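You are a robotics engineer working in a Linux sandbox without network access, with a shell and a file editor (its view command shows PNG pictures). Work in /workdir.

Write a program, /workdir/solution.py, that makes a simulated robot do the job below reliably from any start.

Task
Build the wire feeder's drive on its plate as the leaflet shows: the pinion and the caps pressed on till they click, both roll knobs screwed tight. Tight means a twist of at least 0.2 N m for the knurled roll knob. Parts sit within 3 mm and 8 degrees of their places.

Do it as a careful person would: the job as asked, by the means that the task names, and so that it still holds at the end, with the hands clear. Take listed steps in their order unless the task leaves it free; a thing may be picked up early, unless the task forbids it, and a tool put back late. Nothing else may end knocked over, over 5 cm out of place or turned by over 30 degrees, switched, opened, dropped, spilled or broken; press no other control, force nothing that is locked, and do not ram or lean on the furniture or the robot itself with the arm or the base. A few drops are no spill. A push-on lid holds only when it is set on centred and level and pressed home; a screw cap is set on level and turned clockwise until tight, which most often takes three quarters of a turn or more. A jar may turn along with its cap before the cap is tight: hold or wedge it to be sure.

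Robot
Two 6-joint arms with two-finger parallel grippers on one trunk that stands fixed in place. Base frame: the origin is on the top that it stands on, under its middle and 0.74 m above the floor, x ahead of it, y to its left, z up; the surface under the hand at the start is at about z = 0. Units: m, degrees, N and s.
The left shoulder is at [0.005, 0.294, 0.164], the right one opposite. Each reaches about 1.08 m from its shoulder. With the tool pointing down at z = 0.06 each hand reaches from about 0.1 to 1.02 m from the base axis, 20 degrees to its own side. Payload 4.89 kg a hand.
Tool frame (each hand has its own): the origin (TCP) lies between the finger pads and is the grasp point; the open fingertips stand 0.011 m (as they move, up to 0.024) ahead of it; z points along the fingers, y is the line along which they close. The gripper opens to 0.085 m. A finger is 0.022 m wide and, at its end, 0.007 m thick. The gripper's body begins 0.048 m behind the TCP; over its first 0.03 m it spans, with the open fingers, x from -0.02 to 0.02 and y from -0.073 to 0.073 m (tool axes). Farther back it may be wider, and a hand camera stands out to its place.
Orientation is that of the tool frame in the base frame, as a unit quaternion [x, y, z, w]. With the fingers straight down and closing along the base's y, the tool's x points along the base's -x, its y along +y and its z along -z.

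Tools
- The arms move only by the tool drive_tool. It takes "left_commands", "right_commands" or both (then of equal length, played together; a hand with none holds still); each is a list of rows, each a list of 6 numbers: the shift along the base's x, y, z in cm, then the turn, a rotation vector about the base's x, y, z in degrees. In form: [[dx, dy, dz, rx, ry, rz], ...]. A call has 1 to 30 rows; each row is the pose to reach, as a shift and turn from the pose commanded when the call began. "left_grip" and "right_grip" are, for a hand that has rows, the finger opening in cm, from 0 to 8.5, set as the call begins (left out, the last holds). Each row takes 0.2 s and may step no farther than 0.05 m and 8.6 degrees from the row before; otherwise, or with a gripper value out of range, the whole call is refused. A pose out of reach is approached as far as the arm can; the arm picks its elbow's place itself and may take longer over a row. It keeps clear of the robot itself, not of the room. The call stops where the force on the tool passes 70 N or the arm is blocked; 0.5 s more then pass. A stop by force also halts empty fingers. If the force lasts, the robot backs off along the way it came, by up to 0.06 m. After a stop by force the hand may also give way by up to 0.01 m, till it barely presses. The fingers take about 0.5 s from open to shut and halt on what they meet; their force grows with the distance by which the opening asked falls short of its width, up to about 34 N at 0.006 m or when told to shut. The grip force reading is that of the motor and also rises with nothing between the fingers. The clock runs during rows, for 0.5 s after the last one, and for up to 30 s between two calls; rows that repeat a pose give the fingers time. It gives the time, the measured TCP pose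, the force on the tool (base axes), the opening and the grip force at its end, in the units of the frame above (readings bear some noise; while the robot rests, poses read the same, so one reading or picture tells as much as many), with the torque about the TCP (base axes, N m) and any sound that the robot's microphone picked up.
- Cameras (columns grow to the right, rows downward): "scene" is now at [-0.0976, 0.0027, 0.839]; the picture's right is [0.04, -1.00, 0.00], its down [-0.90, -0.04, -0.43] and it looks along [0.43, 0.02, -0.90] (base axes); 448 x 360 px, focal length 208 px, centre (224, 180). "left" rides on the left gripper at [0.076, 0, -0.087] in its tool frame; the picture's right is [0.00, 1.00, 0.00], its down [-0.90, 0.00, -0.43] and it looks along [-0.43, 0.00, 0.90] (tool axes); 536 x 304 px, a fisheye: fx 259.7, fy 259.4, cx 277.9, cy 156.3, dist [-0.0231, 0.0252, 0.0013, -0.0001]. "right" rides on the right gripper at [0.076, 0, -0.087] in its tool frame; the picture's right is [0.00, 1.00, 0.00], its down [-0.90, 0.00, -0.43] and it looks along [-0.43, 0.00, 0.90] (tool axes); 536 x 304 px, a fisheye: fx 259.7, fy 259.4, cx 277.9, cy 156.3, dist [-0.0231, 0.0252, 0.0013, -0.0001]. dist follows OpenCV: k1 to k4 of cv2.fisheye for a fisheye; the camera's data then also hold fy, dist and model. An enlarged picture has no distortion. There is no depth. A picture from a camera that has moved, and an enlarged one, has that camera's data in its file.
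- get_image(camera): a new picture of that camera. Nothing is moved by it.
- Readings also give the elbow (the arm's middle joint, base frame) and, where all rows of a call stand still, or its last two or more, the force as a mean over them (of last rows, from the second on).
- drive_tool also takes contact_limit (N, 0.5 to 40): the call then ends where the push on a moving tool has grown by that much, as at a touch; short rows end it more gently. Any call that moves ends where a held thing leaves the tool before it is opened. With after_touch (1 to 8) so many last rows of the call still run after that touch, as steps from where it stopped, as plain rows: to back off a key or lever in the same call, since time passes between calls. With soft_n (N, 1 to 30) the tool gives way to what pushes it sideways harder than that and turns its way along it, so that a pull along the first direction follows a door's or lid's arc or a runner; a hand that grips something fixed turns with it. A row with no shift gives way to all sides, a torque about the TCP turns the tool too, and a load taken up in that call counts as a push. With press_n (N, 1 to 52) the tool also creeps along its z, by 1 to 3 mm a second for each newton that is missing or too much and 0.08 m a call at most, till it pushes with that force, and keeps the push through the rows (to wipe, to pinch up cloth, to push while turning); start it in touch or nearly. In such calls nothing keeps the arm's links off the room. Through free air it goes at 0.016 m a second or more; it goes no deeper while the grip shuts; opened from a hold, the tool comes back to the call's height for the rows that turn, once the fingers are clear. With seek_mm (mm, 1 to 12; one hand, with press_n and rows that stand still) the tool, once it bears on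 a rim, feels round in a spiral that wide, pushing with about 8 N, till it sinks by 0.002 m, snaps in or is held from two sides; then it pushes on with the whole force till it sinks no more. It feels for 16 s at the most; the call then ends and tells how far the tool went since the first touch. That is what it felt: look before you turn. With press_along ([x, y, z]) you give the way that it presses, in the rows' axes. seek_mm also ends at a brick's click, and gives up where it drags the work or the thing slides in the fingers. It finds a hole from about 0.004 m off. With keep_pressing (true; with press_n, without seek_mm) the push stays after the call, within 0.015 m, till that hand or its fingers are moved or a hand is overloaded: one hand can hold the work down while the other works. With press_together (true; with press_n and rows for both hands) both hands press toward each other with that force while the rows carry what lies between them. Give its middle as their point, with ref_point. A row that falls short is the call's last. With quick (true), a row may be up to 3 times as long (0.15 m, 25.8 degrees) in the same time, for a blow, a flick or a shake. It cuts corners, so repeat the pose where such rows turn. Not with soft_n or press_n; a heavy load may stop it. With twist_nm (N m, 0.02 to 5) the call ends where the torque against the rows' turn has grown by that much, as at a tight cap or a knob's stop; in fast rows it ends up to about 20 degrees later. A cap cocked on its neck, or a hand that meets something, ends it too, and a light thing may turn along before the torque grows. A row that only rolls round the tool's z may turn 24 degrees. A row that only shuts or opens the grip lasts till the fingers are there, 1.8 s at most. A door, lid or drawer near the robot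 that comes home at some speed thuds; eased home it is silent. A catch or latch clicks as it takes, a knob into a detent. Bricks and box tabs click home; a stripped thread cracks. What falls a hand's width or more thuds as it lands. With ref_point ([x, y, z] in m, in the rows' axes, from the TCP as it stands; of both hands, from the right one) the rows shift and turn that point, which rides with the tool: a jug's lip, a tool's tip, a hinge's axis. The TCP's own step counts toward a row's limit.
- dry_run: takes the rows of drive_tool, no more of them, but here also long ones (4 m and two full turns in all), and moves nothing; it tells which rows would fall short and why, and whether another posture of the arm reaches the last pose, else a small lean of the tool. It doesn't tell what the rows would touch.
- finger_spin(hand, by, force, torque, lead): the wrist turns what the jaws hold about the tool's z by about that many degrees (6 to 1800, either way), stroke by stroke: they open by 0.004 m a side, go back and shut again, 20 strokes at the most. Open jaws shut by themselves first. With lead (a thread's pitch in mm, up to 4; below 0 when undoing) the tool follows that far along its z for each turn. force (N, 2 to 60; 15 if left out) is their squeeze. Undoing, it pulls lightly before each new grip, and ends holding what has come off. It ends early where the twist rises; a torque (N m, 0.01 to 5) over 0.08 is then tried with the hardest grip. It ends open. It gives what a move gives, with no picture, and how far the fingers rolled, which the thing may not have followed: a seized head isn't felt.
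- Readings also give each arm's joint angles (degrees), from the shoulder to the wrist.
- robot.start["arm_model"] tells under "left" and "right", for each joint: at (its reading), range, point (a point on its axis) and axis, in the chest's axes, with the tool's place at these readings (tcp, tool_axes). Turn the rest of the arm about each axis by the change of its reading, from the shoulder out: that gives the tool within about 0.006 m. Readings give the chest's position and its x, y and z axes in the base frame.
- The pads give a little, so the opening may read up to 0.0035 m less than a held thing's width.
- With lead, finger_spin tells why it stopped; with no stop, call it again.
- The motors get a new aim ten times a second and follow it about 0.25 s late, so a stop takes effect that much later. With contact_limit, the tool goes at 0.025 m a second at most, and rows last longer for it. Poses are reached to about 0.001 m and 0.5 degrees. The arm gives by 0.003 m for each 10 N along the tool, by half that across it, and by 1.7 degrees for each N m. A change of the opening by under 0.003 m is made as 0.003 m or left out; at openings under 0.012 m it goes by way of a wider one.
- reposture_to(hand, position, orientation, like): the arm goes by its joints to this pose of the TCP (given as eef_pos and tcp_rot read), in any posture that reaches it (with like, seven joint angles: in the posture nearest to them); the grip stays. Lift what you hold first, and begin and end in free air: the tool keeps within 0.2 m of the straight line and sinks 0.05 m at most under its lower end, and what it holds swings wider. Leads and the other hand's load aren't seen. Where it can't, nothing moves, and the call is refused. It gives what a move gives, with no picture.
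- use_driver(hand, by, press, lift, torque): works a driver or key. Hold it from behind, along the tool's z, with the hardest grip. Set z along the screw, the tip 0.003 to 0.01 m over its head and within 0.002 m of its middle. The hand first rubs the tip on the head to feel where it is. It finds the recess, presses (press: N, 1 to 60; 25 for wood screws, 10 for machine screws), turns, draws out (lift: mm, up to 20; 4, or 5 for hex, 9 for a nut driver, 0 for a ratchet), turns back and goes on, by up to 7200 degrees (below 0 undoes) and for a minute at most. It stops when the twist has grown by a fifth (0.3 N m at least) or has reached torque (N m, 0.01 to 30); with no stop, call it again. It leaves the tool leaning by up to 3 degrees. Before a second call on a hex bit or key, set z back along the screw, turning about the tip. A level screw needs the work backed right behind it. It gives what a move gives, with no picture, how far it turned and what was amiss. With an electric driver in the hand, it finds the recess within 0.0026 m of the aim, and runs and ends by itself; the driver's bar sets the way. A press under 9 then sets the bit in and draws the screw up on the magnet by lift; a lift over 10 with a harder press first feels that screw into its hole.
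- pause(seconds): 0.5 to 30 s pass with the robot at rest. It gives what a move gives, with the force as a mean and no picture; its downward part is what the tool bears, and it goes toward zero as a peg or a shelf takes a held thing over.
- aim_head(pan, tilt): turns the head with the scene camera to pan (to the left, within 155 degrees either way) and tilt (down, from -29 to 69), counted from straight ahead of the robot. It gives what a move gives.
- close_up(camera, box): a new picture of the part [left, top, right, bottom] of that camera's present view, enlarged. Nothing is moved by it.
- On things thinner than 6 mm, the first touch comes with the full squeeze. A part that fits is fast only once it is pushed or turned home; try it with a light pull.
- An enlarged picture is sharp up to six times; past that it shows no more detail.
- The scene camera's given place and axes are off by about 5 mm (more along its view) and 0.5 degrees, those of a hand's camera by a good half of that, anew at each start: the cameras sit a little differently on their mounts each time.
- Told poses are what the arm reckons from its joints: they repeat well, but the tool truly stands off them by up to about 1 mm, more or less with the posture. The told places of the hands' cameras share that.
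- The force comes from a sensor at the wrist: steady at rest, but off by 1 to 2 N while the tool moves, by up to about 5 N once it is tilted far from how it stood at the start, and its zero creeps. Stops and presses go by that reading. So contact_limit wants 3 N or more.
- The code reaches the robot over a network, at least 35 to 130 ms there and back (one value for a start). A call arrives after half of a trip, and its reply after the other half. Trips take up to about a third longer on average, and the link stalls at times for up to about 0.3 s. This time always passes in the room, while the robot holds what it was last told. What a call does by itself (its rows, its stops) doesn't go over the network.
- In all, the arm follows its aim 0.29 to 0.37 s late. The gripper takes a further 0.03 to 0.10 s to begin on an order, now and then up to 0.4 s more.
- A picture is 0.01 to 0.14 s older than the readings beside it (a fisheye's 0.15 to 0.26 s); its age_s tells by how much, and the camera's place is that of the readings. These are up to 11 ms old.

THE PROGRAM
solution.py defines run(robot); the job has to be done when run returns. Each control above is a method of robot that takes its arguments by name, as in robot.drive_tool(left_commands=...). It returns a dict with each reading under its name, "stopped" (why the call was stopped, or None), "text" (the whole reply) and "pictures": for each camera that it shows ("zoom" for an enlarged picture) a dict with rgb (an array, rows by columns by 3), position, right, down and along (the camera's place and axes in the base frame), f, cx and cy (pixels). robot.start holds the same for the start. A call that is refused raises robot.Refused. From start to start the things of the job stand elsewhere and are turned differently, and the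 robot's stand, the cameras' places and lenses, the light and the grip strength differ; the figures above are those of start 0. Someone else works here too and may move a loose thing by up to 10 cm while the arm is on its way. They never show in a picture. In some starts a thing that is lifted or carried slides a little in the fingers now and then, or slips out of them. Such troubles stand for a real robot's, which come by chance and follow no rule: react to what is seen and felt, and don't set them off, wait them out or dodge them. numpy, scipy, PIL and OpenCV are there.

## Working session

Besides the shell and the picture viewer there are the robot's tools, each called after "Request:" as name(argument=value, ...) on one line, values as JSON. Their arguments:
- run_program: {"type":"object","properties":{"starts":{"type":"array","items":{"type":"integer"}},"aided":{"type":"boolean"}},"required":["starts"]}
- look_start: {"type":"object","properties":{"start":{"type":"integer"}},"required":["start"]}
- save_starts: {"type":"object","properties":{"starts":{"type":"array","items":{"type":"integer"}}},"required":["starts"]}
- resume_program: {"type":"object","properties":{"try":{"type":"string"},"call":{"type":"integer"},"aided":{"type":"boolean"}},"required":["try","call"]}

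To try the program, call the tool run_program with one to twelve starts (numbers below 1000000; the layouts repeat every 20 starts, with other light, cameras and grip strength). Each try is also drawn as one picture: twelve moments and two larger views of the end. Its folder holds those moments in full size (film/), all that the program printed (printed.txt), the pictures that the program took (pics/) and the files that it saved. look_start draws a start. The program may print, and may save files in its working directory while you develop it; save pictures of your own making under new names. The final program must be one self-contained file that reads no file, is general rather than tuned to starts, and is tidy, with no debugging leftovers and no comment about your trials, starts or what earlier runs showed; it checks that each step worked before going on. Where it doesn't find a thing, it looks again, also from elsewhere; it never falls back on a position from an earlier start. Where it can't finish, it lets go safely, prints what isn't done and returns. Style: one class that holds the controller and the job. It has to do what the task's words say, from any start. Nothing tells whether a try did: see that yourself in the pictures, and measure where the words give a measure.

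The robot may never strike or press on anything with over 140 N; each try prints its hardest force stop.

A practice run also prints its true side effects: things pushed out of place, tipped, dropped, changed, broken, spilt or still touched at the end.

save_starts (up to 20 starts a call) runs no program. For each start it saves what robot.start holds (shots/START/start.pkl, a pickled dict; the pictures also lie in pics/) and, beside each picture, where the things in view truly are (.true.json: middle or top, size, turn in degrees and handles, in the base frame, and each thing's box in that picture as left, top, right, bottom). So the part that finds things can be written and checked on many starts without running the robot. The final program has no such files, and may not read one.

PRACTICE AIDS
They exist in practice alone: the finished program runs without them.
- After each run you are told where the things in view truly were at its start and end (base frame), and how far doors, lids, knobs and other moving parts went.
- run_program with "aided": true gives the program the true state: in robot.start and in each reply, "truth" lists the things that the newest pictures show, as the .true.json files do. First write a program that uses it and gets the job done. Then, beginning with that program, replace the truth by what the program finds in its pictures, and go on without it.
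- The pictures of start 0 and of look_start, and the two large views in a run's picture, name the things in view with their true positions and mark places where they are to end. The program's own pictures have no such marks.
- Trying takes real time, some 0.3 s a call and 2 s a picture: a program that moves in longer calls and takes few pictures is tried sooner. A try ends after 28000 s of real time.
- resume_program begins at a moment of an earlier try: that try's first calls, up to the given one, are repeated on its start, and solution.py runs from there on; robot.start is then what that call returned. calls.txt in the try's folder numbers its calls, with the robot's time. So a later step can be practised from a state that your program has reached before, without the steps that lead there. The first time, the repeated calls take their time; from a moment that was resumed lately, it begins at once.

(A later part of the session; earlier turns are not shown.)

View /workdir/tmp/a.png

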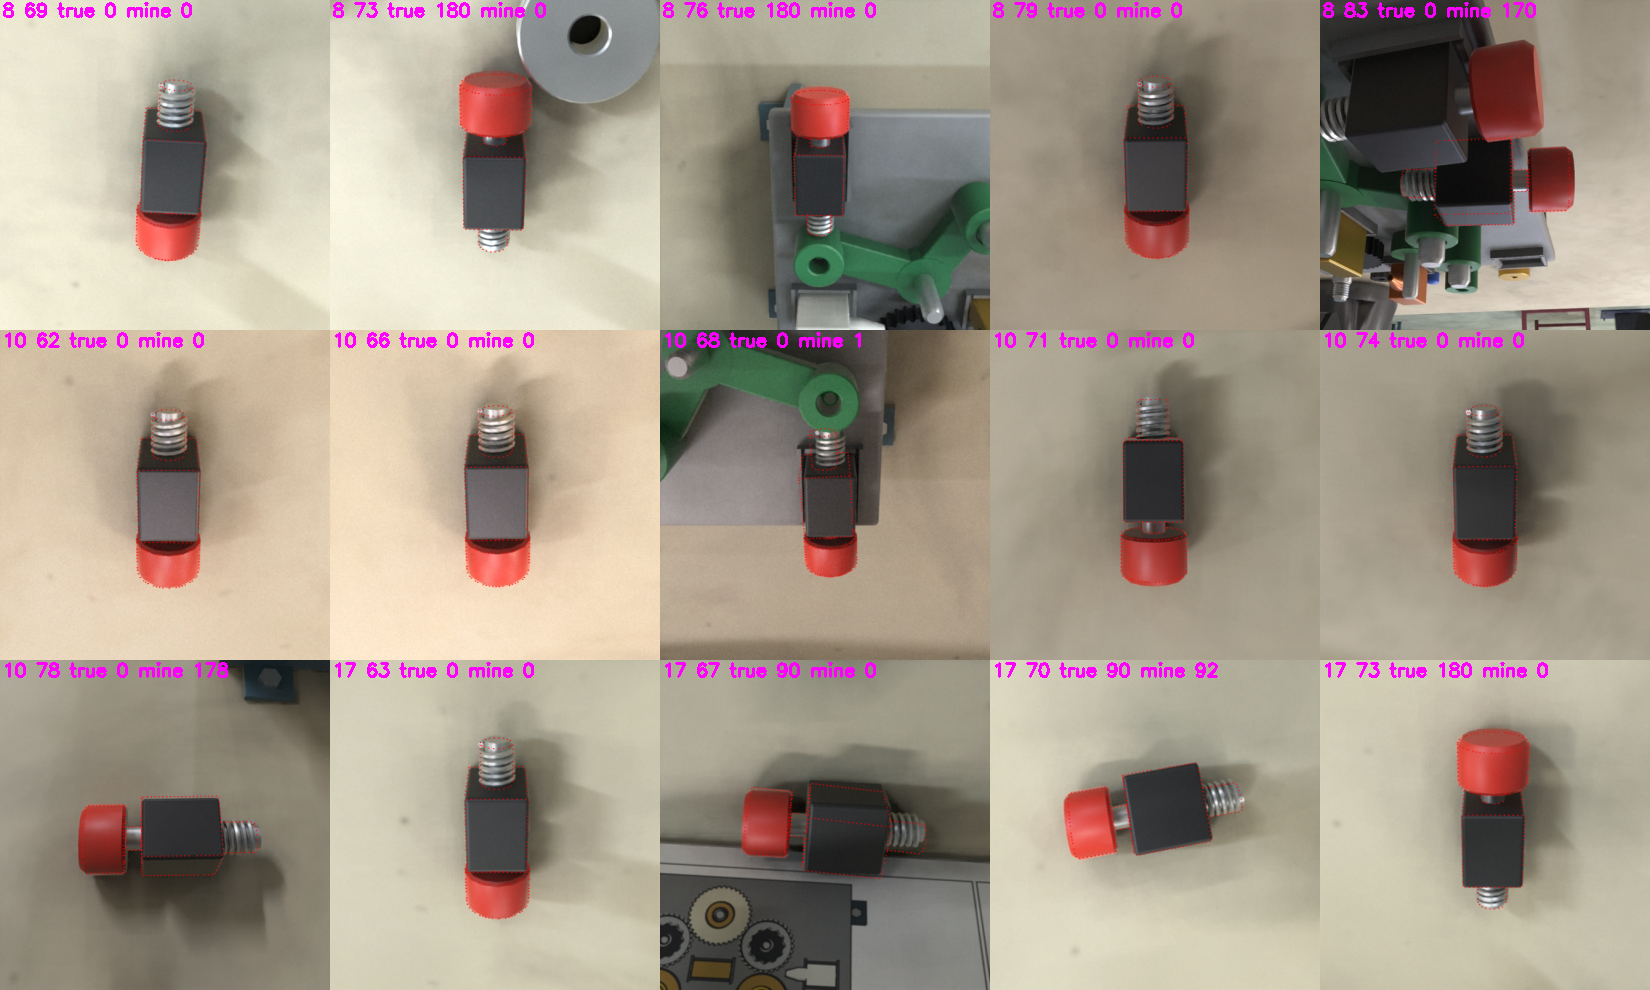

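```bash
cd /workdir && wc -l geo.py src/*.py main.py && cat geo.py && cat src/models.py
```

```text
   347 geo.py
   784 src/control.py
   194 src/models.py
   118 src/trace.py
   227 src/vision.py
  1552 main.py
  3222 total
from contextlib import suppress
from functools import lru_cache
from itertools import product
from types import SimpleNamespace as Record

import cv2
import numpy as np
from scipy.ndimage import maximum_filter1d
from scipy.spatial.transform import Rotation

MM = 0.001


def pose(position=(0, 0, 0), rotation=None):
    matrix = np.eye(4)
    matrix[:3, 3] = position
    if rotation is not None:
        matrix[:3, :3] = rotation
    return matrix


def turn(axis, degrees):
    return cv2.Rodrigues(np.eye(3)["xyz".index(axis)] * np.radians(degrees))[0]


def flat(x, y, z, yaw=0.0):
    return pose((x, y, z), turn("z", yaw))


def yaw_of(frame):
    return np.degrees(np.arctan2(frame[1, 0], frame[0, 0]))


def moved(frame, points):
    return np.asarray(points, float) @ frame[:3, :3].T + frame[:3, 3]


def inverse(frame):
    return pose(-frame[:3, :3].T @ frame[:3, 3], frame[:3, :3].T)


def spun(frame, yaws, about=(0, 0, 0)):
    """The frame, turned by each yaw round the vertical through one of its points."""
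    pivot = moved(frame, about)
    return [flat(*pivot, yaw) @ pose(-pivot) @ frame for yaw in yaws]


def nudged(frame, step):
    """The frame after a shift (m) and a turn (rad), both in its own axes."""
    return frame @ pose(step[:3], cv2.Rodrigues(step[3:])[0])


def unit(vectors):
    return vectors / (np.linalg.norm(vectors, axis=-1, keepdims=True) + 1e-12)


def loft(*rings):
    """A convex solid through parallel rings of corners (mm), with its faces and edges."""
    rings = np.array(rings, float) * MM
    corners, ahead = rings.reshape(-1, 3), np.roll(rings, -1, 1)
    middle = corners.mean(0)
    sides = unit(np.cross((ahead - rings)[1:], np.diff(rings, axis=0)))
    sides *= np.sign(np.sum(sides * (rings[:-1] - middle), 2, keepdims=True))
    cap = np.broadcast_to(unit(rings[-1].mean(0) - rings[0].mean(0)), rings[:1].shape)
    bands = np.concatenate([-cap, sides, cap])
    edges = np.concatenate([np.stack([rings[:-1], rings[1:], sides, np.roll(sides, 1, 1)], 2),
                            np.stack([rings, ahead, bands[:-1], bands[1:]], 2)]).reshape(-1, 4, 3)
    normals = np.vstack([sides.reshape(-1, 3), -cap[0, 0], cap[0, 0]])
    return [Record(edges=edges, normals=normals, offsets=(corners @ normals.T).max(0), corners=corners,
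                   middle=middle, radius=np.linalg.norm(corners - middle, axis=1).max())]


def ring(centre, radius, axis=2, count=36):
    angles = np.arange(count) * 2 * np.pi / count
    circle = np.stack([np.cos(angles), np.sin(angles), 0 * angles], 1) * radius
    return np.roll(circle, axis + 1, 1) + centre


def post(x, y, *profile):
    """An upright solid of revolution through (height, radius) pairs."""
    return loft(*[ring((x, y, z), radius, count=36 if profile[0][1] > 7 else 20) for z, radius in profile])


def rod(axis, height, *profile):
    """A lying solid of revolution along x or y through (place, radius) pairs."""
    return loft(*[ring(np.eye(3)[axis] * place + (0, 0, height), radius, axis, 20) for place, radius in profile])


def rectangle(x0, x1, y0, y1, z, inset=0.0):
    return [(x0 + inset, y0 + inset, z), (x1 - inset, y0 + inset, z), (x1 - inset, y1 - inset, z),
            (x0 + inset, y1 - inset, z)]


def block(x0, x1, y0, y1, z0, z1):
    return loft(rectangle(x0, x1, y0, y1, z0), rectangle(x0, x1, y0, y1, z1))


def bores(radius, *centres, axis=2):
    """The rims of holes: edges without a solid."""
    rims = [ring(centre, radius, axis, 24) * MM for centre in centres]
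    out = np.broadcast_to(np.eye(3)[axis], rims[0].shape)
    return [Record(edges=np.stack([rim, np.roll(rim, -1, 0), out, -out], 1), normals=None) for rim in rims]


def toothed(foot, top, radius, depth, teeth):
    """A wheel as the wavy outlines of its faces round a core that hides what lies behind it."""
    angles = np.arange(teeth * 6) * np.pi / (3 * teeth)
    reach = (radius + depth / 2 * np.cos(teeth * angles)) * MM
    pieces = post(0, 0, (foot, radius - depth / 2), (top, radius - depth / 2))
    pieces[0].edges = pieces[0].edges[:0]
    for z, sign in ((top, 1.0), (foot, -1.0)):
        rim = np.stack([reach * np.cos(angles), reach * np.sin(angles), 0 * angles + z * MM], 1)
        faces = np.broadcast_to((0, 0, sign), rim.shape), unit(rim * (1, 1, 0))
        pieces.append(Record(edges=np.stack([rim, np.roll(rim, -1, 0), *faces], 1), normals=None))
    return pieces


def shape(pieces, spacing):
    """Solids plus points sampled along all their edges."""
    edges = np.concatenate([piece.edges for piece in pieces])
    span = edges[:, 1] - edges[:, 0]
    lengths = np.linalg.norm(span, axis=1) / (spacing * MM)
    counts = np.maximum(1, np.round(lengths)).astype(int)
    index = np.repeat(np.arange(len(edges)), counts)
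    share = np.concatenate([(np.arange(n) + 0.5) / n for n in counts])
    faces = edges[index, 2:]
    return Record(solids=[piece for piece in pieces if piece.normals is not None],
                  points=edges[index, 0] + span[index] * share[:, None], tangents=unit(span[index]), faces=faces,
                  lengths=(lengths / counts)[index], crease=np.sum(faces[:, 0] * faces[:, 1], 1) < 0.8)


def hidden(points, eye, bodies, margin=-0.25 * MM):
    """Which points are hidden from the eye by the (shape, pose) bodies."""
    result = np.zeros(len(points), bool)
    for body, frame in bodies:
        back = inverse(frame)
        start, end = moved(back, points), moved(back, eye)
        ray = end - start
        length2 = np.sum(ray * ray, 1)
        for solid in body.solids:
            share = np.clip(np.sum((solid.middle - start) * ray, 1) / length2, 0, 1)
            gap = np.linalg.norm(start + ray * share[:, None] - solid.middle, axis=1)
            near = np.flatnonzero((gap < solid.radius + margin) & ~result)
            if len(near):
                room = solid.offsets + margin - start[near] @ solid.normals.T
                rate = ray[near] @ solid.normals.T
                crossing = room / np.where(np.abs(rate) < 1e-12, 1e-12, rate)
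                enters = np.where(rate <= -1e-12, crossing, 0).max(1)
                leaves = np.where(rate > -1e-12, crossing, 1).min(1)
                result[near] = enters < leaves
    return result


def view_of(picture):
    frame = pose(picture["position"], np.array([picture["right"], picture["down"], picture["along"]]).T)
    frame[:3, :3] = Rotation.from_matrix(frame[:3, :3]).as_matrix()
    lens = np.array(picture["dist"]) if picture.get("model") == "fisheye" else None
    return Record(frame=frame, focal=np.array([picture["f"], picture.get("fy", picture["f"])]),
                  centre=np.array([picture["cx"], picture["cy"]]) - 0.5, lens=lens,
                  rgb=np.asarray(picture["rgb"]), robot=[], cache={})


def pixels(view, points, frame=None):
    local = moved(inverse(view.frame if frame is None else frame), points)
    plane = local[..., :2] / np.maximum(local[..., 2:], 1e-3)
    if view.lens is not None:
        radius = np.linalg.norm(plane, axis=-1, keepdims=True) + 1e-12
        angle = np.arctan(radius)
        plane = plane / radius * angle * np.polyval(np.r_[view.lens[::-1], 1], angle ** 2)
    return plane * view.focal + view.centre


def landing(view, places, height):
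    """Where the rays through these pixels of an enlarged picture reach that height."""
    plane = (places - view.centre) / view.focal
    rays = np.concatenate([plane, np.ones_like(plane[..., :1])], -1) @ view.frame[:3, :3].T
    return view.frame[:3, 3] + rays * (height - view.frame[2, 3]) / np.minimum(rays[..., 2:], -1e-3)


def coarser(view, point, size):
    """The view, shrunk till a pixel covers that size (m) at the point."""
    factor = min(1.0, pixel_size(view, point) / size)
    rgb = cv2.resize(view.rgb, None, fx=factor, fy=factor, interpolation=cv2.INTER_AREA)
    return Record(frame=view.frame, focal=view.focal * factor, centre=(view.centre + 0.5) * factor - 0.5, lens=None,
                  rgb=rgb, robot=view.robot, cache={}, source=view)


def silhouette(view, bodies, near=0.02):
    mask = np.zeros(view.rgb.shape[:2], np.uint8)
    for body, frame in bodies:
        for solid in body.solids:
            corners = moved(inverse(view.frame) @ frame, solid.corners)
            ahead, behind = corners[corners[:, 2] > near], corners[corners[:, 2] <= near, None]
            cuts = behind + (ahead - behind) * (near - behind[..., 2:]) / (ahead - behind)[..., 2:]
            if len(ahead):
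                places = pixels(view, np.vstack([ahead, cuts.reshape(-1, 3)]), pose())
                cv2.fillConvexPoly(mask, cv2.convexHull(np.round(places * 4).astype(np.int32)), 1, shift=2)
    return mask > 0


def inside(view, places, border=3):
    height, width = view.rgb.shape[:2]
    return np.all((places > border) & (places < (width - 1 - border, height - 1 - border)), -1)


def sample(image, places):
    places = np.ascontiguousarray(places, np.float32)
    return cv2.remap(image, places, None, cv2.INTER_LINEAR, borderMode=cv2.BORDER_REPLICATE)


def toned(view, blur):
    """The picture, blurred, on a scale on which dark and bright edges count alike."""
    if blur not in view.cache:
        view.cache[blur] = cv2.GaussianBlur(np.log(view.rgb.astype(np.float32) + 25), (0, 0), blur)
    return view.cache[blur]


def contour(view, body, frame, others=()):
    """Indices of the body's edge points that the view should show, evenly spread in the picture."""
    eye = view.frame[:3, 3]
    sight = unit(moved(inverse(frame), eye) - body.points)
    facing = np.einsum("nkj,nj->nk", body.faces, sight) > 0
    index = np.flatnonzero((facing[:, 0] != facing[:, 1]) | (body.crease & facing[:, 0]))
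    lengths = body.lengths[index] * np.sqrt(1.001 - np.sum(body.tangents[index] * sight[index], 1) ** 2)
    index = index[np.diff(np.floor(np.cumsum(lengths)), prepend=0) > 0]
    index = index[inside(view, pixels(view, moved(frame, body.points[index])))]
    index = index[~hidden(moved(frame, body.points[index]), eye, [(body, frame)])]
    return index[~hidden(moved(frame, body.points[index]), eye, [*others, *view.robot], 0.8 * MM)]


def edge_axes(view, body, frame, index):
    """Pixels of edge points, with the edge's direction and normal in the picture."""
    places = pixels(view, moved(frame, body.points[index]))
    along = unit(pixels(view, moved(frame, body.points[index] + body.tangents[index] * 0.1 * MM)) - places)
    return places, along, along[:, ::-1] * (1, -1)


def pixel_size(view, point):
    return np.linalg.norm(point - view.frame[:3, 3]) / view.focal[0]


def find_edges(view, body, frame, reach, others=()):
    """For each visible edge point, the best picture edge within reach (m) across it."""
    index = contour(view, body, frame, others)
    if len(index) < 4:
        return None
    places, along, across = edge_axes(view, body, frame, index)
    size = pixel_size(view, moved(frame, body.points[index].mean(0)))
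    half = int(max(3, np.ceil(reach / size)))
    steps, taps = np.arange(-half - 1, half + 2), np.linspace(-1, 1, 5) * max(1.0, 0.7 * MM / size)
    grid = places[:, None] + across[:, None] * steps[:, None]
    profile = np.mean([sample(toned(view, 1.0), grid + along[:, None] * tap) for tap in taps], 0)
    slope = np.linalg.norm(profile[:, 2:] - profile[:, :-2], axis=2)
    peak = (slope[:, 1:-1] >= slope[:, 2:]) & (slope[:, 1:-1] > slope[:, :-2])
    merit = np.sqrt(slope[:, 1:-1]) * peak * np.exp(-0.5 * (steps[2:-2] / (0.7 * half)) ** 2)
    best, rows = merit.argmax(1) + 1, np.arange(len(index))
    before, top, after = (slope[rows, best + k] for k in (-1, 0, 1))
    offset = steps[best + 1] + np.clip(0.5 * (before - after) / (before - 2 * top + after - 1e-9), -1, 1)
    weight = top ** 2 / (top ** 2 + 0.06 ** 2) * (merit.max(1) > 0)
    return Record(view=view, index=index, points=body.points[index], across=across, weight=weight, size=size,
                  found=places + across * offset[:, None])


def misfit(match, frame, camera=None):
    """How far (m) the model's edges lie from the matched picture edges."""
    places = pixels(match.view, moved(frame, match.points), camera)
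    return np.sum((places - match.found) * match.across, 1) * match.size


def solve(residuals, weights, start, spread, noise):
    """Robust least squares that keeps each unknown within about its spread of zero."""
    values, spread = np.array(start, float), np.asarray(spread, float)
    base = residuals(values)
    slopes = np.stack([(residuals(values + 1e-6 * row) - base) / 1e-6 for row in np.eye(len(values))], 1) * spread
    change = np.zeros(len(values))
    for widen in (4, 3, 2, 1.5, 1, 1, 1, 1):
        error = base + slopes @ change
        gain = weights / (1 + (error / (noise * widen)) ** 2) ** 2 / (4 * noise) ** 2
        normal = slopes.T @ (slopes * gain[:, None]) + np.eye(len(values))
        change -= np.linalg.solve(normal, slopes.T @ (gain * error) + values / spread + change)
    return values + change * spread


def edge_field(view, blur):
    """Per pixel, the edge direction as a doubled angle, of length near 1 where there is a clear edge."""
    if ("field", blur) not in view.cache:
        image = toned(view, blur)
        gx, gy = (cv2.Sobel(image, cv2.CV_32F, *order) * blur / 8 for order in ((1, 0), (0, 1)))
        xx, yy, xy = (gx * gx).sum(2), (gy * gy).sum(2), (gx * gy).sum(2)
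        view.cache["field", blur] = np.dstack([xx - yy, 2 * xy]) / (xx + yy + 0.03 ** 2)[..., None]
    return view.cache["field", blur]


def agreement(view, blur, places, across):
    field = sample(edge_field(view, blur), places)
    return field[..., 0] * (across[:, 0] ** 2 - across[:, 1] ** 2) + field[..., 1] * 2 * across[:, 0] * across[:, 1]


def search(view, body, trials, reach, step, others=(), axes=np.eye(3)[:2]):
    """The pose, among the trial poses shifted along the axes within reach, whose edges agree best with the picture."""
    blur = float(np.clip(round(0.6 * step / pixel_size(view, trials[0][:3, 3])), 1, 8))
    line = np.arange(-round(reach / step), round(reach / step) + 1) * step
    shifts = np.stack(np.meshgrid(*[line] * len(axes)), -1).reshape(-1, len(axes))
    shifts = shifts[np.linalg.norm(shifts, axis=1) <= reach + step / 2]
    best, best_score = trials[0], 0.0
    for trial in trials:
        index = contour(view, body, trial, others)
        if len(index) < 16:
            continue
        index = index[np.linspace(0, len(index) - 1, min(len(index), 300)).astype(int)]
        places, _, across = edge_axes(view, body, trial, index)
        points = moved(trial, body.points[index])
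        slopes = np.array([pixels(view, points + axis * MM) - places for axis in axes]) / MM
        scores = agreement(view, blur, places + np.tensordot(shifts, slopes, 1), across).mean(1)
        if scores.max() > best_score:
            best, best_score = pose(shifts[scores.argmax()] @ axes) @ trial, scores.max()
    return best, best_score


def fit(views, body, frame, spread, reaches, others=(), basis=None):
    """Refines a pose on the pictures' edges; spread (mm, degrees, in the basis) tells how far off it may be."""
    basis = pose(frame[:3, 3]) if basis is None else basis
    relative = inverse(basis) @ frame
    spread, values = np.r_[np.array(spread[:3]) * MM, np.radians(spread[3:])] + 1e-7, np.zeros(6)

    def residuals(step):
        return np.concatenate([misfit(match, nudged(basis, step) @ relative) for match in matches])

    for reach in reaches:
        matches = [find_edges(view, body, nudged(basis, values) @ relative, reach * MM, others) for view in views]
        if not all(matches):
            return frame, 0.0
        weights, size = np.concatenate([match.weight for match in matches]), matches[0].size
        values = solve(residuals, weights, values, spread, max(0.2 * reach * MM, 0.15 * MM, 0.5 * size))
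    close = np.abs(residuals(values)) < max(0.45 * MM, 0.8 * size)
    return nudged(basis, values) @ relative, float(np.mean(close * weights))


def distance(points, bodies, least=0.02):
    """A lower bound, up to least, on the distance from the points to the bodies; below zero where they cut in."""
    for body, frame in bodies:
        local = moved(inverse(frame), points)
        for solid in body.solids:
            near = local[np.linalg.norm(local - solid.middle, axis=1) < solid.radius + least]
            if len(near):
                least = min(least, (near @ solid.normals.T - solid.offsets).max(1).min())
    return least


def pocket(x, y, half_x, half_y):
    wall = [(0, 0), (3.05, 0), (3.05, 5), (1.45, 5), (0, 2.5)]
    pieces = []
    for side in (1, -1):
        pieces += loft(*[[(x + side * (half_x + out), y + end * (half_y + 3.05), z) for out, z in wall]
                         for end in (1, -1)])
        pieces += loft(*[[(x + end * half_x, y + side * (half_y + out), z) for out, z in wall] for end in (1, -1)])
    return pieces


def pin(x, y, foot, top, radius, lead, tip):
    return post(x, y, (foot, radius), (top - lead, radius), (top, tip))


def plate_shape():
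    rounding = ((-10, 1.5), (-9.55, 0.45), (-8.5, 0), (-1.5, 0), (-0.45, 0.45), (0, 1.5))
    pieces = loft(*[rectangle(-101.1, 101.1, -80.9, 80.9, z, inset) for z, inset in rounding])
    pieces += pin(0, MOTOR_Y, 0, 19.9, 4.95, 2.3, 3.5) + pocket(0, WIRE_Y, 14.25, 6.3)
    for side in (1, -1):
        pieces += pin(side * SHAFT[0], SHAFT[1], 0, 24.2, 4.95, 2.5, 4)
        pieces += pin(side * SHAFT[0], SHAFT[1], 24.2, 32.35, 4, 1.75, 2.95)
        pieces += pin(side * PIVOT[0], PIVOT[1], 0, 32.85, 4.95, 2.3, 3.5)
        pieces += pin(side * STOP[0], STOP[1], 0, 11.95, 2.97, 1.6, 1.95)
        pieces += pocket(side * GUIDE_X, WIRE_Y, 11.28, 8.28)
        pieces += pocket(side * TENSIONER[0], TENSIONER[1], 9.3, 12.25)
    return shape(pieces, 2.0)


def disc(radius, foot, top, hole):
    return post(0, 0, (foot, radius), (top, radius)) + bores(hole, (0, 0, top), (0, 0, foot))


def cap(radius, hole):
    return post(0, 0, (0, radius), (11.8, radius), (13.2, 0.6 * radius), (14, 0.15 * radius)) + bores(hole, (0, 0, 0))


def nosed_guide():
    return (block(-10.75, 10.75, -7.8, 7.8, 0, 25.8) + rod(0, 17, (10.75, 4.9), (15, 4.9), (26, 2.2))
            + bores(1.5, (-10.75, 0, 17), axis=0))


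def tensioner():
    return (block(-8.7, 8.7, -11.75, 11.75, 0, 23.75) + rod(1, 12.7, (-24, 4.6), (-11.75, 4.6))
            + rod(1, 12.7, (11.75, 3.5), (16.5, 3.5)) + rod(1, 12.7, (17.2, 10), (29.2, 10)))


def lever(side):
    """A pressure arm, with its origin under the roll's axle."""
    pieces = post(0, 0, (0, 11.4), (10, 11.4)) + pin(0, 0, 10, 32.85, 4, 2.3, 2.8)
    for centre, top, hole in ((PIVOT, 23.25, 5.27), (STOP, 19.2, 3.87)):
        end = np.subtract(centre, AXLE) * (side, 1)
        across = unit(end)[::-1] * (7.35, -7.35)
        pieces += post(*end, (0, 9.9), (top, 9.9)) + bores(hole, (*end, top), (*end, 0))
        pieces += loft(*[[(*corner, z) for corner in (across, end + across, end - across, -across)] for z in (0, 8.95)])
    return pieces


def lever_grips(side):
    pivot, stop = (np.subtract(centre, AXLE) * (side, 1) for centre in (PIVOT, STOP))
    return [grip(8, 14, (0, 0, 22)), grip(20, 11.5, (*pivot, 15)), grip(20, 10.5, (*stop, 13))]


def grip(width, tips, centre, closing=None):
    """Where to hold a part (mm): its width there, the fingertips' height, and for flat sides the closing line."""
    return Record(width=width * MM, tips=np.r_[centre[:2], tips] * MM, centre=np.array(centre) * MM, closing=closing)


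def attitudes(step, symmetry, steepest):
    """Ways in which a fallen part may lie, about step degrees apart, whatever its yaw."""
    return [turn("y", tilt) @ turn("z", roll) for tilt in np.linspace(0, steepest, round(90 / step) * steepest // 90 + 1)
            for roll in np.arange(0, symmetry or 1, 90 / max(0.25, round(90 * np.sin(np.radians(tilt)) / step)))]


def kind(name, pieces, palette, spot, grips, symmetry=None, fastening=None, detail=None, teeth=1, two_faced=False):
    """A kind of part.

    palette gives the least share of its colours in a picture, and spot (mm) the middle and radius of the first one.
    symmetry is the turn after which it is the same, None for a round one; detail is its shape with the teeth.
    """
    body = shape(pieces, 1.2)
    corners = np.vstack([solid.corners for solid in body.solids])
    middle = (corners.min(0) + corners.max(0)) / 2
    radius = np.linalg.norm(corners - middle, axis=1).max()
    core = np.vstack([0.6 * solid.corners + 0.4 * solid.middle for solid in body.solids])
    step = min(18, 0.7 / radius)
    return Record(name=name, body=body, looks=[body] + ([shape(detail, 1.2)] if detail else []), teeth=teeth,
                  palette=palette, spot=np.array(spot[:3]) * MM, spot_radius=spot[3] * MM, grips=grips,
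                  symmetry=symmetry, fastening=fastening, corners=corners, core=core, middle=middle, radius=radius,
                  step=step, two_faced=two_faced, attitudes=attitudes(step, symmetry, 90 if two_faced else 180))


def seat(part, x, y, z, entry, yaw=0):
    """A part's place on the plate; entry is how high above it the part first meets its pin or pocket (mm)."""
    where = "" if x == 0 or part.name.split()[0] in ("left", "right", "inlet", "outlet") else "left " if x < 0 else "right "
    return Record(kind=part, name=where + part.name, frame=flat(x * MM, y * MM, z * MM, yaw), entry=entry * MM)


def tip_reach(opening):
    """How far the fingertips stand ahead of the TCP at this opening."""
    return np.sqrt(0.0575 ** 2 - (opening / 2 - 0.0057) ** 2) - 0.033


@lru_cache(None)
def hand_shape(opening_mm):
    """The hand in the tool frame; its hull is a cloud of points that takes in the camera too."""
    half, tip = opening_mm / 2, tip_reach(opening_mm * MM) / MM
    fingers, rest = [], []
    for side in (1, -1):
        for x, inner, outer, low, high in ((11.2, 0, 7.5, 0, 38), (11.2, 7, 13.5, 5.5, 42)):
            fingers += block(-x, x, side * (half + inner), side * (half + outer), tip - high, tip - low)
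        fingers += loft(rectangle(-15, 15, side * (half + 1), side * (half + 15), tip - 38),
                        rectangle(-16, 16, side * (half + 1), side * (half + 32), tip - 45))
        rest += loft(rectangle(-16, 16, side * (half + 1), side * (half + 32), tip - 45),
                     rectangle(-20, 20, side * 5, side * 71, tip - 85))
        rest += block(-20, 20, 0, side * 71, -100, tip - 85)
    rest += loft(*[ring((0, 0, z), 43, count=12) for z in (-200, -100)]) + block(-55, -28, -17, 17, -125, -84)
    hand = shape(fingers + rest, 50)
    hand.hull = np.vstack([shape(fingers, 2.5).points, shape(rest + block(62, 99, -22, 22, -122, -84), 8).points])
    return hand


def upper_arm_shape(side, elbow):
    """An arm from its shoulder to its elbow (mm ahead and up), in a frame that turns with the first joint."""
    pieces = loft(ring((0, -side * 138, 164), 64), ring((elbow[0], -side * 138, elbow[1]), 64))
    for ahead, up in ((0, 164), elbow):
        pieces += loft(ring((ahead, side * 60, up), 68, 1), ring((ahead, -side * 212, up), 68, 1))
    return shape(pieces, 50)


BENCH = np.array([(-0.01, -0.62), (0.72, 0.62)])

# The plate's frame (mm): origin in the middle of its top, x along the wire, y toward the leaflet.
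PLATE_HEIGHT, ASSEMBLY_HEIGHT, PLATE_HALF = 66 * MM, 108 * MM, np.array([101.1, 80.9]) * MM
MOTOR_Y, WIRE_Y, GUIDE_X = -50.0, -8.37, 79.33
SHAFT, AXLE, PIVOT = (37.67, -28.2), (37.7, 11.4), (17.85, 43.15)
STOP, TENSIONER = (81.3, 25.35), (81.35, 61.1)
PLATE = plate_shape()
PLATE_STAND = shape(block(-97, 97, -77, 77, -66, -10) + block(-115, 115, 46, 66, -66, -59)
                    + block(-115, 115, -66, -46, -66, -59), 20)

TABLE = shape(block(-500, 1000, -900, 900, -50, -1.5), 500)
ARM_FOOT = shape(post(0, 0, (0, 80), (25, 80), (235, 66)), 50)
MAST = shape(post(25, 0, (0, 62), (40, 62)) + block(-20, 62, -28, 28, 0, 210), 20)
LEAFLET = shape(loft(*[[(x, 0.5045 * along + 0.86 * back, 0.8634 * along - 0.5 * back)
                        for x, along in ((-211, 1), (211, 1), (211, 302), (-211, 302))] for back in (0, 3)]), 4)
LEAFLET_STAND = shape(loft(rectangle(-211, 211, 0, 300, 0), rectangle(-211, 211, 152, 300, 261)), 100)

# Logarithms of red and blue over green, less those of the table top.
HUES = {"table": (0, 0), "pale": (-0.04, 0.11), "black": (-0.04, 0.11), "brass": (0.2, -0.6), "yellow": (0.11, -1.1),
        "copper": (0.45, -0.32), "red": (0.8, 0.05), "green": (-0.5, -0.18), "blue": (-0.5, 0.75)}
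LABEL = {colour: index for index, colour in enumerate(HUES)}

GUIDE_GRIPS = [grip(16, 12, (0, 0, 15), 90), grip(37, 10, (7.6, 0, 15), 0)]
HUB = post(0, 0, (10, 10.85), (21.65, 10.85)) + bores(5.3, (0, 0, 21.65), (0, 0, 0))
NECK = post(0, 0, (0, 8.6), (4.5, 8.6)) + bores(4.27, (0, 0, 17.8), (0, 0, 0))
PINION = kind("motor pinion", post(0, 0, (0, 23.2), (10, 23.2)) + HUB, {"brass": 0.08, "pale": 0}, (0, 0, 18, 10),
              [grip(22, 11.5, (0, 0, 17)), grip(47, 2.5, (0, 0, 5))], fastening="press",
              detail=toothed(0, 10, 23.2, 1.8, 36) + HUB, teeth=36)
GEAR = kind("roll gear", disc(19.7, 0, 10, 5.27), {"black": 0.6}, (0, 0, 7, 19), [grip(39, 2.5, (0, 0, 5))],
            detail=toothed(0, 10, 19.7, 1.8, 30) + bores(5.27, (0, 0, 10), (0, 0, 0)), teeth=30, two_faced=True)
INLET = kind("inlet guide", nosed_guide(), {"pale": 0.6}, (2, 0, 14, 11), GUIDE_GRIPS, 360)
CENTRE = kind("centre guide", block(-13.6, 13.6, -5.8, 5.8, 0, 26.7) + bores(1.5, (-13.6, 0, 17), (13.6, 0, 17), axis=0),
              {"brass": 0.4}, (0, 0, 13, 10), [grip(12, 13, (0, 0, 15), 90), grip(28, 13, (0, 0, 15), 0)], 180)
QUARTER_TURNS = [pose(CENTRE.middle, turn("y", angle)) @ pose(-CENTRE.middle) for angle in (0, 90, 180, 270)]
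OUTLET = kind("outlet guide", nosed_guide(), {"copper": 0.5}, (2, 0, 14, 11), GUIDE_GRIPS, 360)
LEFT_ARM = kind("left pressure arm", lever(-1), {"green": 0.5}, (-7, 14, 8, 24), lever_grips(-1), 360)
RIGHT_ARM = kind("right pressure arm", lever(1), {"green": 0.5}, (7, 14, 8, 24), lever_grips(1), 360)
SPRING = kind("spring tensioner", tensioner(), {"red": 0.12, "black": 0.2}, (0, 23, 13, 8),
              [grip(18, 9, (0, 0, 13), 0), grip(54, 6, (0, 3, 12.7), 90), grip(20, 6, (0, 23, 12.7), 0)], 360)
FEED_ROLL = kind("feed roll", disc(19.25, 0.4, 13.55, 5.27), {"pale": 0.6}, (0, 0, 10, 19),
                 [grip(38.5, 4, (0, 0, 7))], two_faced=True)
PRESSURE_ROLL = kind("pressure roll", disc(19, 0.3, 13.55, 4.27), {"brass": 0.25}, (0, 0, 8, 19),
                     [grip(38, 5.5, (0, 0, 7))], two_faced=True)
KNOB = kind("roll knob", post(0, 0, (4.5, 13.1), (17.8, 13.1)) + NECK, {"black": 0.6}, (0, 0, 12, 13),
            [grip(27, 6.5, (0, 0, 11))], fastening="screw", detail=toothed(4.5, 17.8, 13.05, 1.2, 12) + NECK, teeth=12)
AXLE_CAP = kind("axle cap", cap(9.87, 4.3), {"yellow": 0.2, "brass": 0}, (0, 0, 8, 10), [grip(20, 2.5, (0, 0, 6))],
                fastening="press")
PIVOT_CAP = kind("pivot cap", cap(8.4, 5.2), {"blue": 0.5}, (0, 0, 8, 8), [grip(17, 2.5, (0, 0, 6))], fastening="press")
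KINDS = [PINION, GEAR, INLET, CENTRE, OUTLET, LEFT_ARM, RIGHT_ARM, SPRING, FEED_ROLL, PRESSURE_ROLL, KNOB, AXLE_CAP,
         PIVOT_CAP]

# The leaflet's steps 2 to 11.
SEATS = [seat(PINION, 0, MOTOR_Y, 0, 20),
         *[seat(GEAR, side * SHAFT[0], SHAFT[1], 0, 32.4) for side in (-1, 1)],
         seat(OUTLET, GUIDE_X, WIRE_Y, 0, 5, 180), seat(CENTRE, 0, WIRE_Y, 0, 5), seat(INLET, -GUIDE_X, WIRE_Y, 0, 5),
         seat(LEFT_ARM, -AXLE[0], AXLE[1], 0, 33), seat(RIGHT_ARM, *AXLE, 0, 33),
         *[seat(SPRING, side * TENSIONER[0], TENSIONER[1], 0, 12) for side in (-1, 1)],
         *[seat(FEED_ROLL, side * SHAFT[0], SHAFT[1], 10, 22.4) for side in (-1, 1)],
         *[seat(PRESSURE_ROLL, side * AXLE[0], AXLE[1], 10, 23) for side in (-1, 1)],
         *[seat(KNOB, side * SHAFT[0], SHAFT[1], 24, 8.4) for side in (-1, 1)],
         *[seat(AXLE_CAP, side * AXLE[0], AXLE[1], 24, 9) for side in (-1, 1)],
         *[seat(PIVOT_CAP, side * PIVOT[0], PIVOT[1], 24, 9) for side in (-1, 1)]]
```

```bash
cd /workdir && sed -n 1,520p src/vision.py
```

```text
def colour_labels(view):
    """For each pixel, the colour of HUES that it is nearest to, taking the bulk of the bench's pixels as table."""
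    light = cv2.GaussianBlur(np.log(view.rgb.astype(np.float32) + 8), (0, 0), 0.8)
    light -= np.median(light[view.bench], 0)
    hue = light[..., (0, 2)] - light[..., 1:2]
    labels = np.linalg.norm(hue[..., None, :] - list(HUES.values()), axis=-1).argmin(-1)
    labels[(labels <= LABEL["pale"]) & (light.mean(2) < np.where(labels == LABEL["pale"], -0.45, -0.9))] = LABEL["black"]
    return labels


def grown(mask, by):
    return cv2.dilate(mask.astype(np.uint8), None, iterations=int(by)) > 0


def on_mask(view, mask, points):
    places = pixels(view, points)
    within = inside(view, places)
    columns, rows = np.round(places * within[:, None]).astype(int).T
    return within & mask[rows, columns]


def shown(view, free, part_kind, frame):
    """The share of a part that falls on the free pixels of a view."""
    return on_mask(view, free, moved(frame, part_kind.body.points)).mean()


def colour_support(view, free, part_kind, frame):
    """From 0 to 1, how well the colours in and round the part's outline suit its kind."""
    mask = silhouette(view, [(part_kind.body, frame)])
    inner, outer = ~grown(~mask, 1) & free, grown(mask, 5) & ~grown(mask, 2) & free
    if min(inner.sum(), outer.sum()) < 10 or shown(view, free, part_kind, frame) < 0.75:
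        return 0.0
    share = np.bincount(view.labels[inner], minlength=len(HUES)) / inner.sum()
    own = [LABEL[colour] for colour in part_kind.palette]
    foreign = sum(share[label] for label in range(LABEL["brass"], len(HUES)) if label not in own)
    spill = view.labels[outer] == own[0]
    if own[0] < LABEL["brass"]:
        spill = 0.6 * spill * (np.abs(toned(view, 1.0)[outer, 1] - np.median(toned(view, 1.0)[inner, 1])) < 0.15)
    enough = min(1, *((share[own] + 0.01) / (np.array(list(part_kind.palette.values())) + 0.01)))
    return enough ** 1.5 * (1 - spill.mean()) * np.clip(1.4 - 2 * foreign, 0, 1)


def peaks(mask, radius):
    """The pixels round which a patch of about that radius (pixels) has much of the mask."""
    density = cv2.GaussianBlur(mask.astype(np.float32), (0, 0), 0.6 * radius)
    rows, columns = np.nonzero((density == cv2.dilate(density, None, iterations=int(radius))) & (density > 0.14))
    return np.stack([columns, rows], 1)[np.argsort(-density[rows, columns])]


def over_plate(plate, points, margin):
    return np.all(np.abs(moved(inverse(plate), points)[..., :2]) < PLATE_HALF + margin, -1)


def middle_of(part):
    return moved(part.frame, part.kind.middle)


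def close_to(part, point, within):
    return np.linalg.norm(middle_of(part) - point) < within


def standing(part):
    """Whether a part stands on the bench the right way up."""
    return part.frame[2, 2] > np.cos(np.radians(9)) and abs(part.frame[2, 3]) < 0.004


def clash(part, other):
    gap = np.linalg.norm(middle_of(part) - middle_of(other))
    if gap > part.kind.radius + other.kind.radius:
        return False
    return (gap < (0.024 if part.kind is other.kind else 0.012)
            or distance(moved(part.frame, part.kind.body.points), [(other.kind.body, other.frame)]) < -2.5 * MM)


def distinct(parts, eye=None):
    """The parts, without those that stand where an earlier one does or, seen from the eye, in line with it."""
    def in_line(part, other):
        return eye is not None and np.linalg.norm(np.cross(middle_of(other) - eye, unit(middle_of(part) - eye))) < 0.012

    kept = []
    for part in parts:
        if not any(in_line(part, other) or clash(part, other) for other in kept):
            kept.append(part)
    return kept


def trials_round(part_kind, frame, body, play):
    """Turns of a part that a fine search has to try: within its play (degrees) either way, or across one tooth."""
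    if part_kind.symmetry:
        return spun(frame, np.arange(-(play // 2), play // 2 + 1) * 2, part_kind.middle)
    return [frame @ flat(0, 0, 0, step * 72 / part_kind.teeth) for step in range(1 if body is part_kind.body else 5)]


def snapped(view, part_kind, frame, reach, play, others):
    """The pose near this one at which a part agrees best with the picture's edges, and how well it does."""
    return max((search(view, body, trials_round(part_kind, frame, body, play), reach, 0.0007, others)
                for body in part_kind.looks), key=lambda result: result[1])


def bench_pixels(view):
    """The pixels of an enlarged picture that look toward the bench, past the robot."""
    ground = landing(view, np.moveaxis(np.indices(view.rgb.shape[:2])[::-1], 0, -1), 0)
    on_bench = np.all((ground[..., :2] > BENCH[0]) & (ground[..., :2] < BENCH[1]), -1)
    return on_bench & ~grown(silhouette(view, view.robot), 1)


def sharp_pixels(view):
    return np.linalg.norm(edge_field(view, 1.0), axis=2) > 0.6


def outline_pixels(view, bodies):
    mask = np.zeros(view.rgb.shape[:2], bool)
    for body, frame in bodies:
        columns, rows = np.round(pixels(view, moved(frame, body.points[contour(view, body, frame)]))).astype(int).T
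        mask[rows, columns] = True
    return grown(mask, 2)


def spot_standing(view, screens):
    """Guesses at the parts that stand on the bench."""
    size = pixel_size(view, landing(view, view.centre, 0))
    busy = view.bench & grown(sharp_pixels(view), 0.007 / size)
    for part_kind in KINDS:
        halves = np.array_split(np.arange(0, part_kind.symmetry or 1, min(15, 0.36 / part_kind.radius)),
                                4 if part_kind.symmetry else 1)
        for place in peaks(busy & (view.labels == LABEL[next(iter(part_kind.palette))]), part_kind.spot_radius / size)[:8]:
            start = pose(landing(view, place, part_kind.spot[2]) - part_kind.spot)
            rough = [search(view, part_kind.body, spun(start, yaws, part_kind.spot), 0.004 + 0.6 * part_kind.spot_radius,
                            0.002, screens) for yaws in halves]
            for frame, score in rough:
                if score > max(0.15, 0.75 * max(score for _, score in rough)):
                    frame, score = snapped(view, part_kind, frame, 0.002, 6, screens)
                    yield Record(kind=part_kind, frame=frame, score=score * colour_support(view, view.bench, part_kind, frame))


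def fallen_score(view, part_kind, frame, screens=()):
    """From 0 to 1, how well a view shows a part with this pose by other edges than those of the assembly."""
    match, eye = find_edges(view, part_kind.body, frame, 2 * MM), view.frame[:3, 3]
    if match is None:
        return 0.0
    points = moved(frame, match.points)
    fresh = on_mask(view, ~view.outlines, points) & ~hidden(points, eye, screens, 0.0)
    sharp = match.weight * (np.abs(misfit(match, frame)) < 1.3 * match.size)
    # A disc seen edge on is no more than a strip, and strips are everywhere.
    telling = min(1.0, 0.55 + abs(frame[:3, 2] @ unit(eye - frame[:3, 3]))) if part_kind.two_faced else 1.0
    return telling * colour_support(view, view.in_sight, part_kind, frame) * (sharp @ fresh) / max(fresh.sum(), len(fresh) / 2)


def refined(views, part_kind, frame):
    """A rough pose, free to tilt, after fitting first the part's plain shape and then its teeth to the views."""
    views = [view.source for view in views]
    for body, reaches in ((part_kind.body, (4, 3, 2)), (part_kind.looks[-1], (1.5, 1.2, 0.8))):
        if body is not part_kind.body:
            frame, _ = search(views[0], body, trials_round(part_kind, frame, body, 0), 0.0014, 0.0007)
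        frame, _ = fit(views, body, frame, (3, 3, 3, 8, 8, 8), reaches, (), pose(moved(frame, part_kind.middle)))
    return frame


def spot_fallen(view, assembly, part_kind):
    """Guesses at parts of one kind that lie in any way, on the bench or on the assembly."""
    size, middle = pixel_size(view, landing(view, view.centre, 0)), part_kind.middle
    own = np.isin(view.labels, [LABEL[colour] for colour in part_kind.palette])
    unexplained = view.in_sight & own & grown(sharp_pixels(view) & ~view.outlines & grown(own, 1), 0.003 / size)
    places = peaks(unexplained, 0.8 * part_kind.radius / size)
    low, high = landing(view, places, 0.012), landing(view, places, PLATE_HEIGHT + 0.02)
    raised = hidden(low, view.frame[:3, 3], assembly)
    for centre in np.where(raised[:, None], high, low)[~raised | over_plate(assembly[0][1], high, 0.012)][:8]:
        rough = [search(view, part_kind.body,
                        spun(pose(centre, attitude) @ pose(-middle), np.arange(0, 360, part_kind.step), middle),
                        0.004 + min(0.02, 0.75 * part_kind.radius), 0.0025) for attitude in part_kind.attitudes]
        for frame, _ in sorted(rough, key=lambda result: -result[1])[:10]:
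            if colour_support(view, view.in_sight, part_kind, frame) > 0.1:
                frame = refined([view], part_kind, frame)
                yield Record(kind=part_kind, frame=frame, score=fallen_score(view, part_kind, frame))


def cuts_in(part_kind, frame, obstacles):
    return (distance(moved(frame, part_kind.body.points), obstacles) < -2.5 * MM
            or distance(moved(frame, part_kind.core), obstacles) < -0.5 * MM)


def triangulate(views, guess, obstacles):
    """Makes a guess from the first view fit the second one too; it has to rest on the obstacles, not cut into them."""
    part_kind, ray = guess.kind, unit(middle_of(guess) - views[0].frame[:3, 3])
    frame = refined(views, part_kind, search(views[1], part_kind.body, [guess.frame], 0.035, 0.0015, obstacles, ray[None])[0])
    sunk, *ways = (pose((0, 0, lift * MM)) @ frame for lift in (-9, 0, 2, 4))
    ways = [way for way in ways if not cuts_in(part_kind, way, obstacles)]
    if not (ways and cuts_in(part_kind, sunk, obstacles)):
        return Record(kind=part_kind, frame=frame, score=0.0)
    return Record(kind=part_kind, frame=ways[0], score=np.mean([fallen_score(view, part_kind, frame, obstacles) for view in views]))


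def bore_contrast(view, frame):
    """How much darker the centre guide's bore is than the place where it would be if the guide were upside down."""
    end = 13.6 * np.sign(moved(inverse(frame), view.frame[:3, 3])[0])
    places = pixels(view, moved(frame, np.array([ring((end, 0, height), 1, 0, 8) for height in (17, 9.7)]) * MM))
    right, wrong = sample(toned(view, 1.0), places).mean(2).min(1)
    return wrong - right


def locate(view, part_kind, frame, reach, spread, others=(), basis=None, axes=np.eye(3)[:2]):
    """The exact pose of a part that is within reach of this one along the axes, and how well it fits."""
    starts, body, play = [frame], part_kind.looks[-1], 1.5 * spread[5]
    if reach > 2 * MM:
        starts.append(search(coarser(view, frame[:3, 3], 0.7 * MM), part_kind.body,
                             trials_round(part_kind, frame, part_kind.body, play), reach, 1.5 * MM, others, axes)[0])
    starts = [search(view, body, trials_round(part_kind, start, body, play), 2 * MM, 0.5 * MM, others, axes)[0]
              for start in starts]
    return max((fit([view], body, start, spread, (1.2, 0.8, 0.6), others, basis) for start in starts),
               key=lambda result: result[1])


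def find_plate(view, reach):
    trials = spun(flat(0.33, 0, PLATE_HEIGHT, -90), np.arange(-36, 37, 3))
    frame, _ = search(view, PLATE, trials, reach, 2 * pixel_size(view, trials[0][:3, 3]))
    frame, _ = search(view, PLATE, spun(frame, np.arange(-3, 3.1)), 0.008, 0.001)
    return fit([view], PLATE, frame, (5, 5, 0, 0, 0, 2), (3, 2, 2))


def find_leaflet(view, plate):
    """The leaflet stands behind the plate and faces the same way, more or less."""
    trials = [trial for x in np.arange(-0.24, 0.25, 0.08)
              for trial in spun(plate @ flat(x, 0.19, -PLATE_HEIGHT), np.arange(-24, 25, 2))]
    frame, _ = search(view, LEAFLET, trials, 0.08, 0.004, [(PLATE_STAND, plate)])
    return search(view, LEAFLET, spun(frame, np.arange(-2, 2.1, 0.5)), 0.012, 0.001, [(PLATE_STAND, plate)])[0]
```

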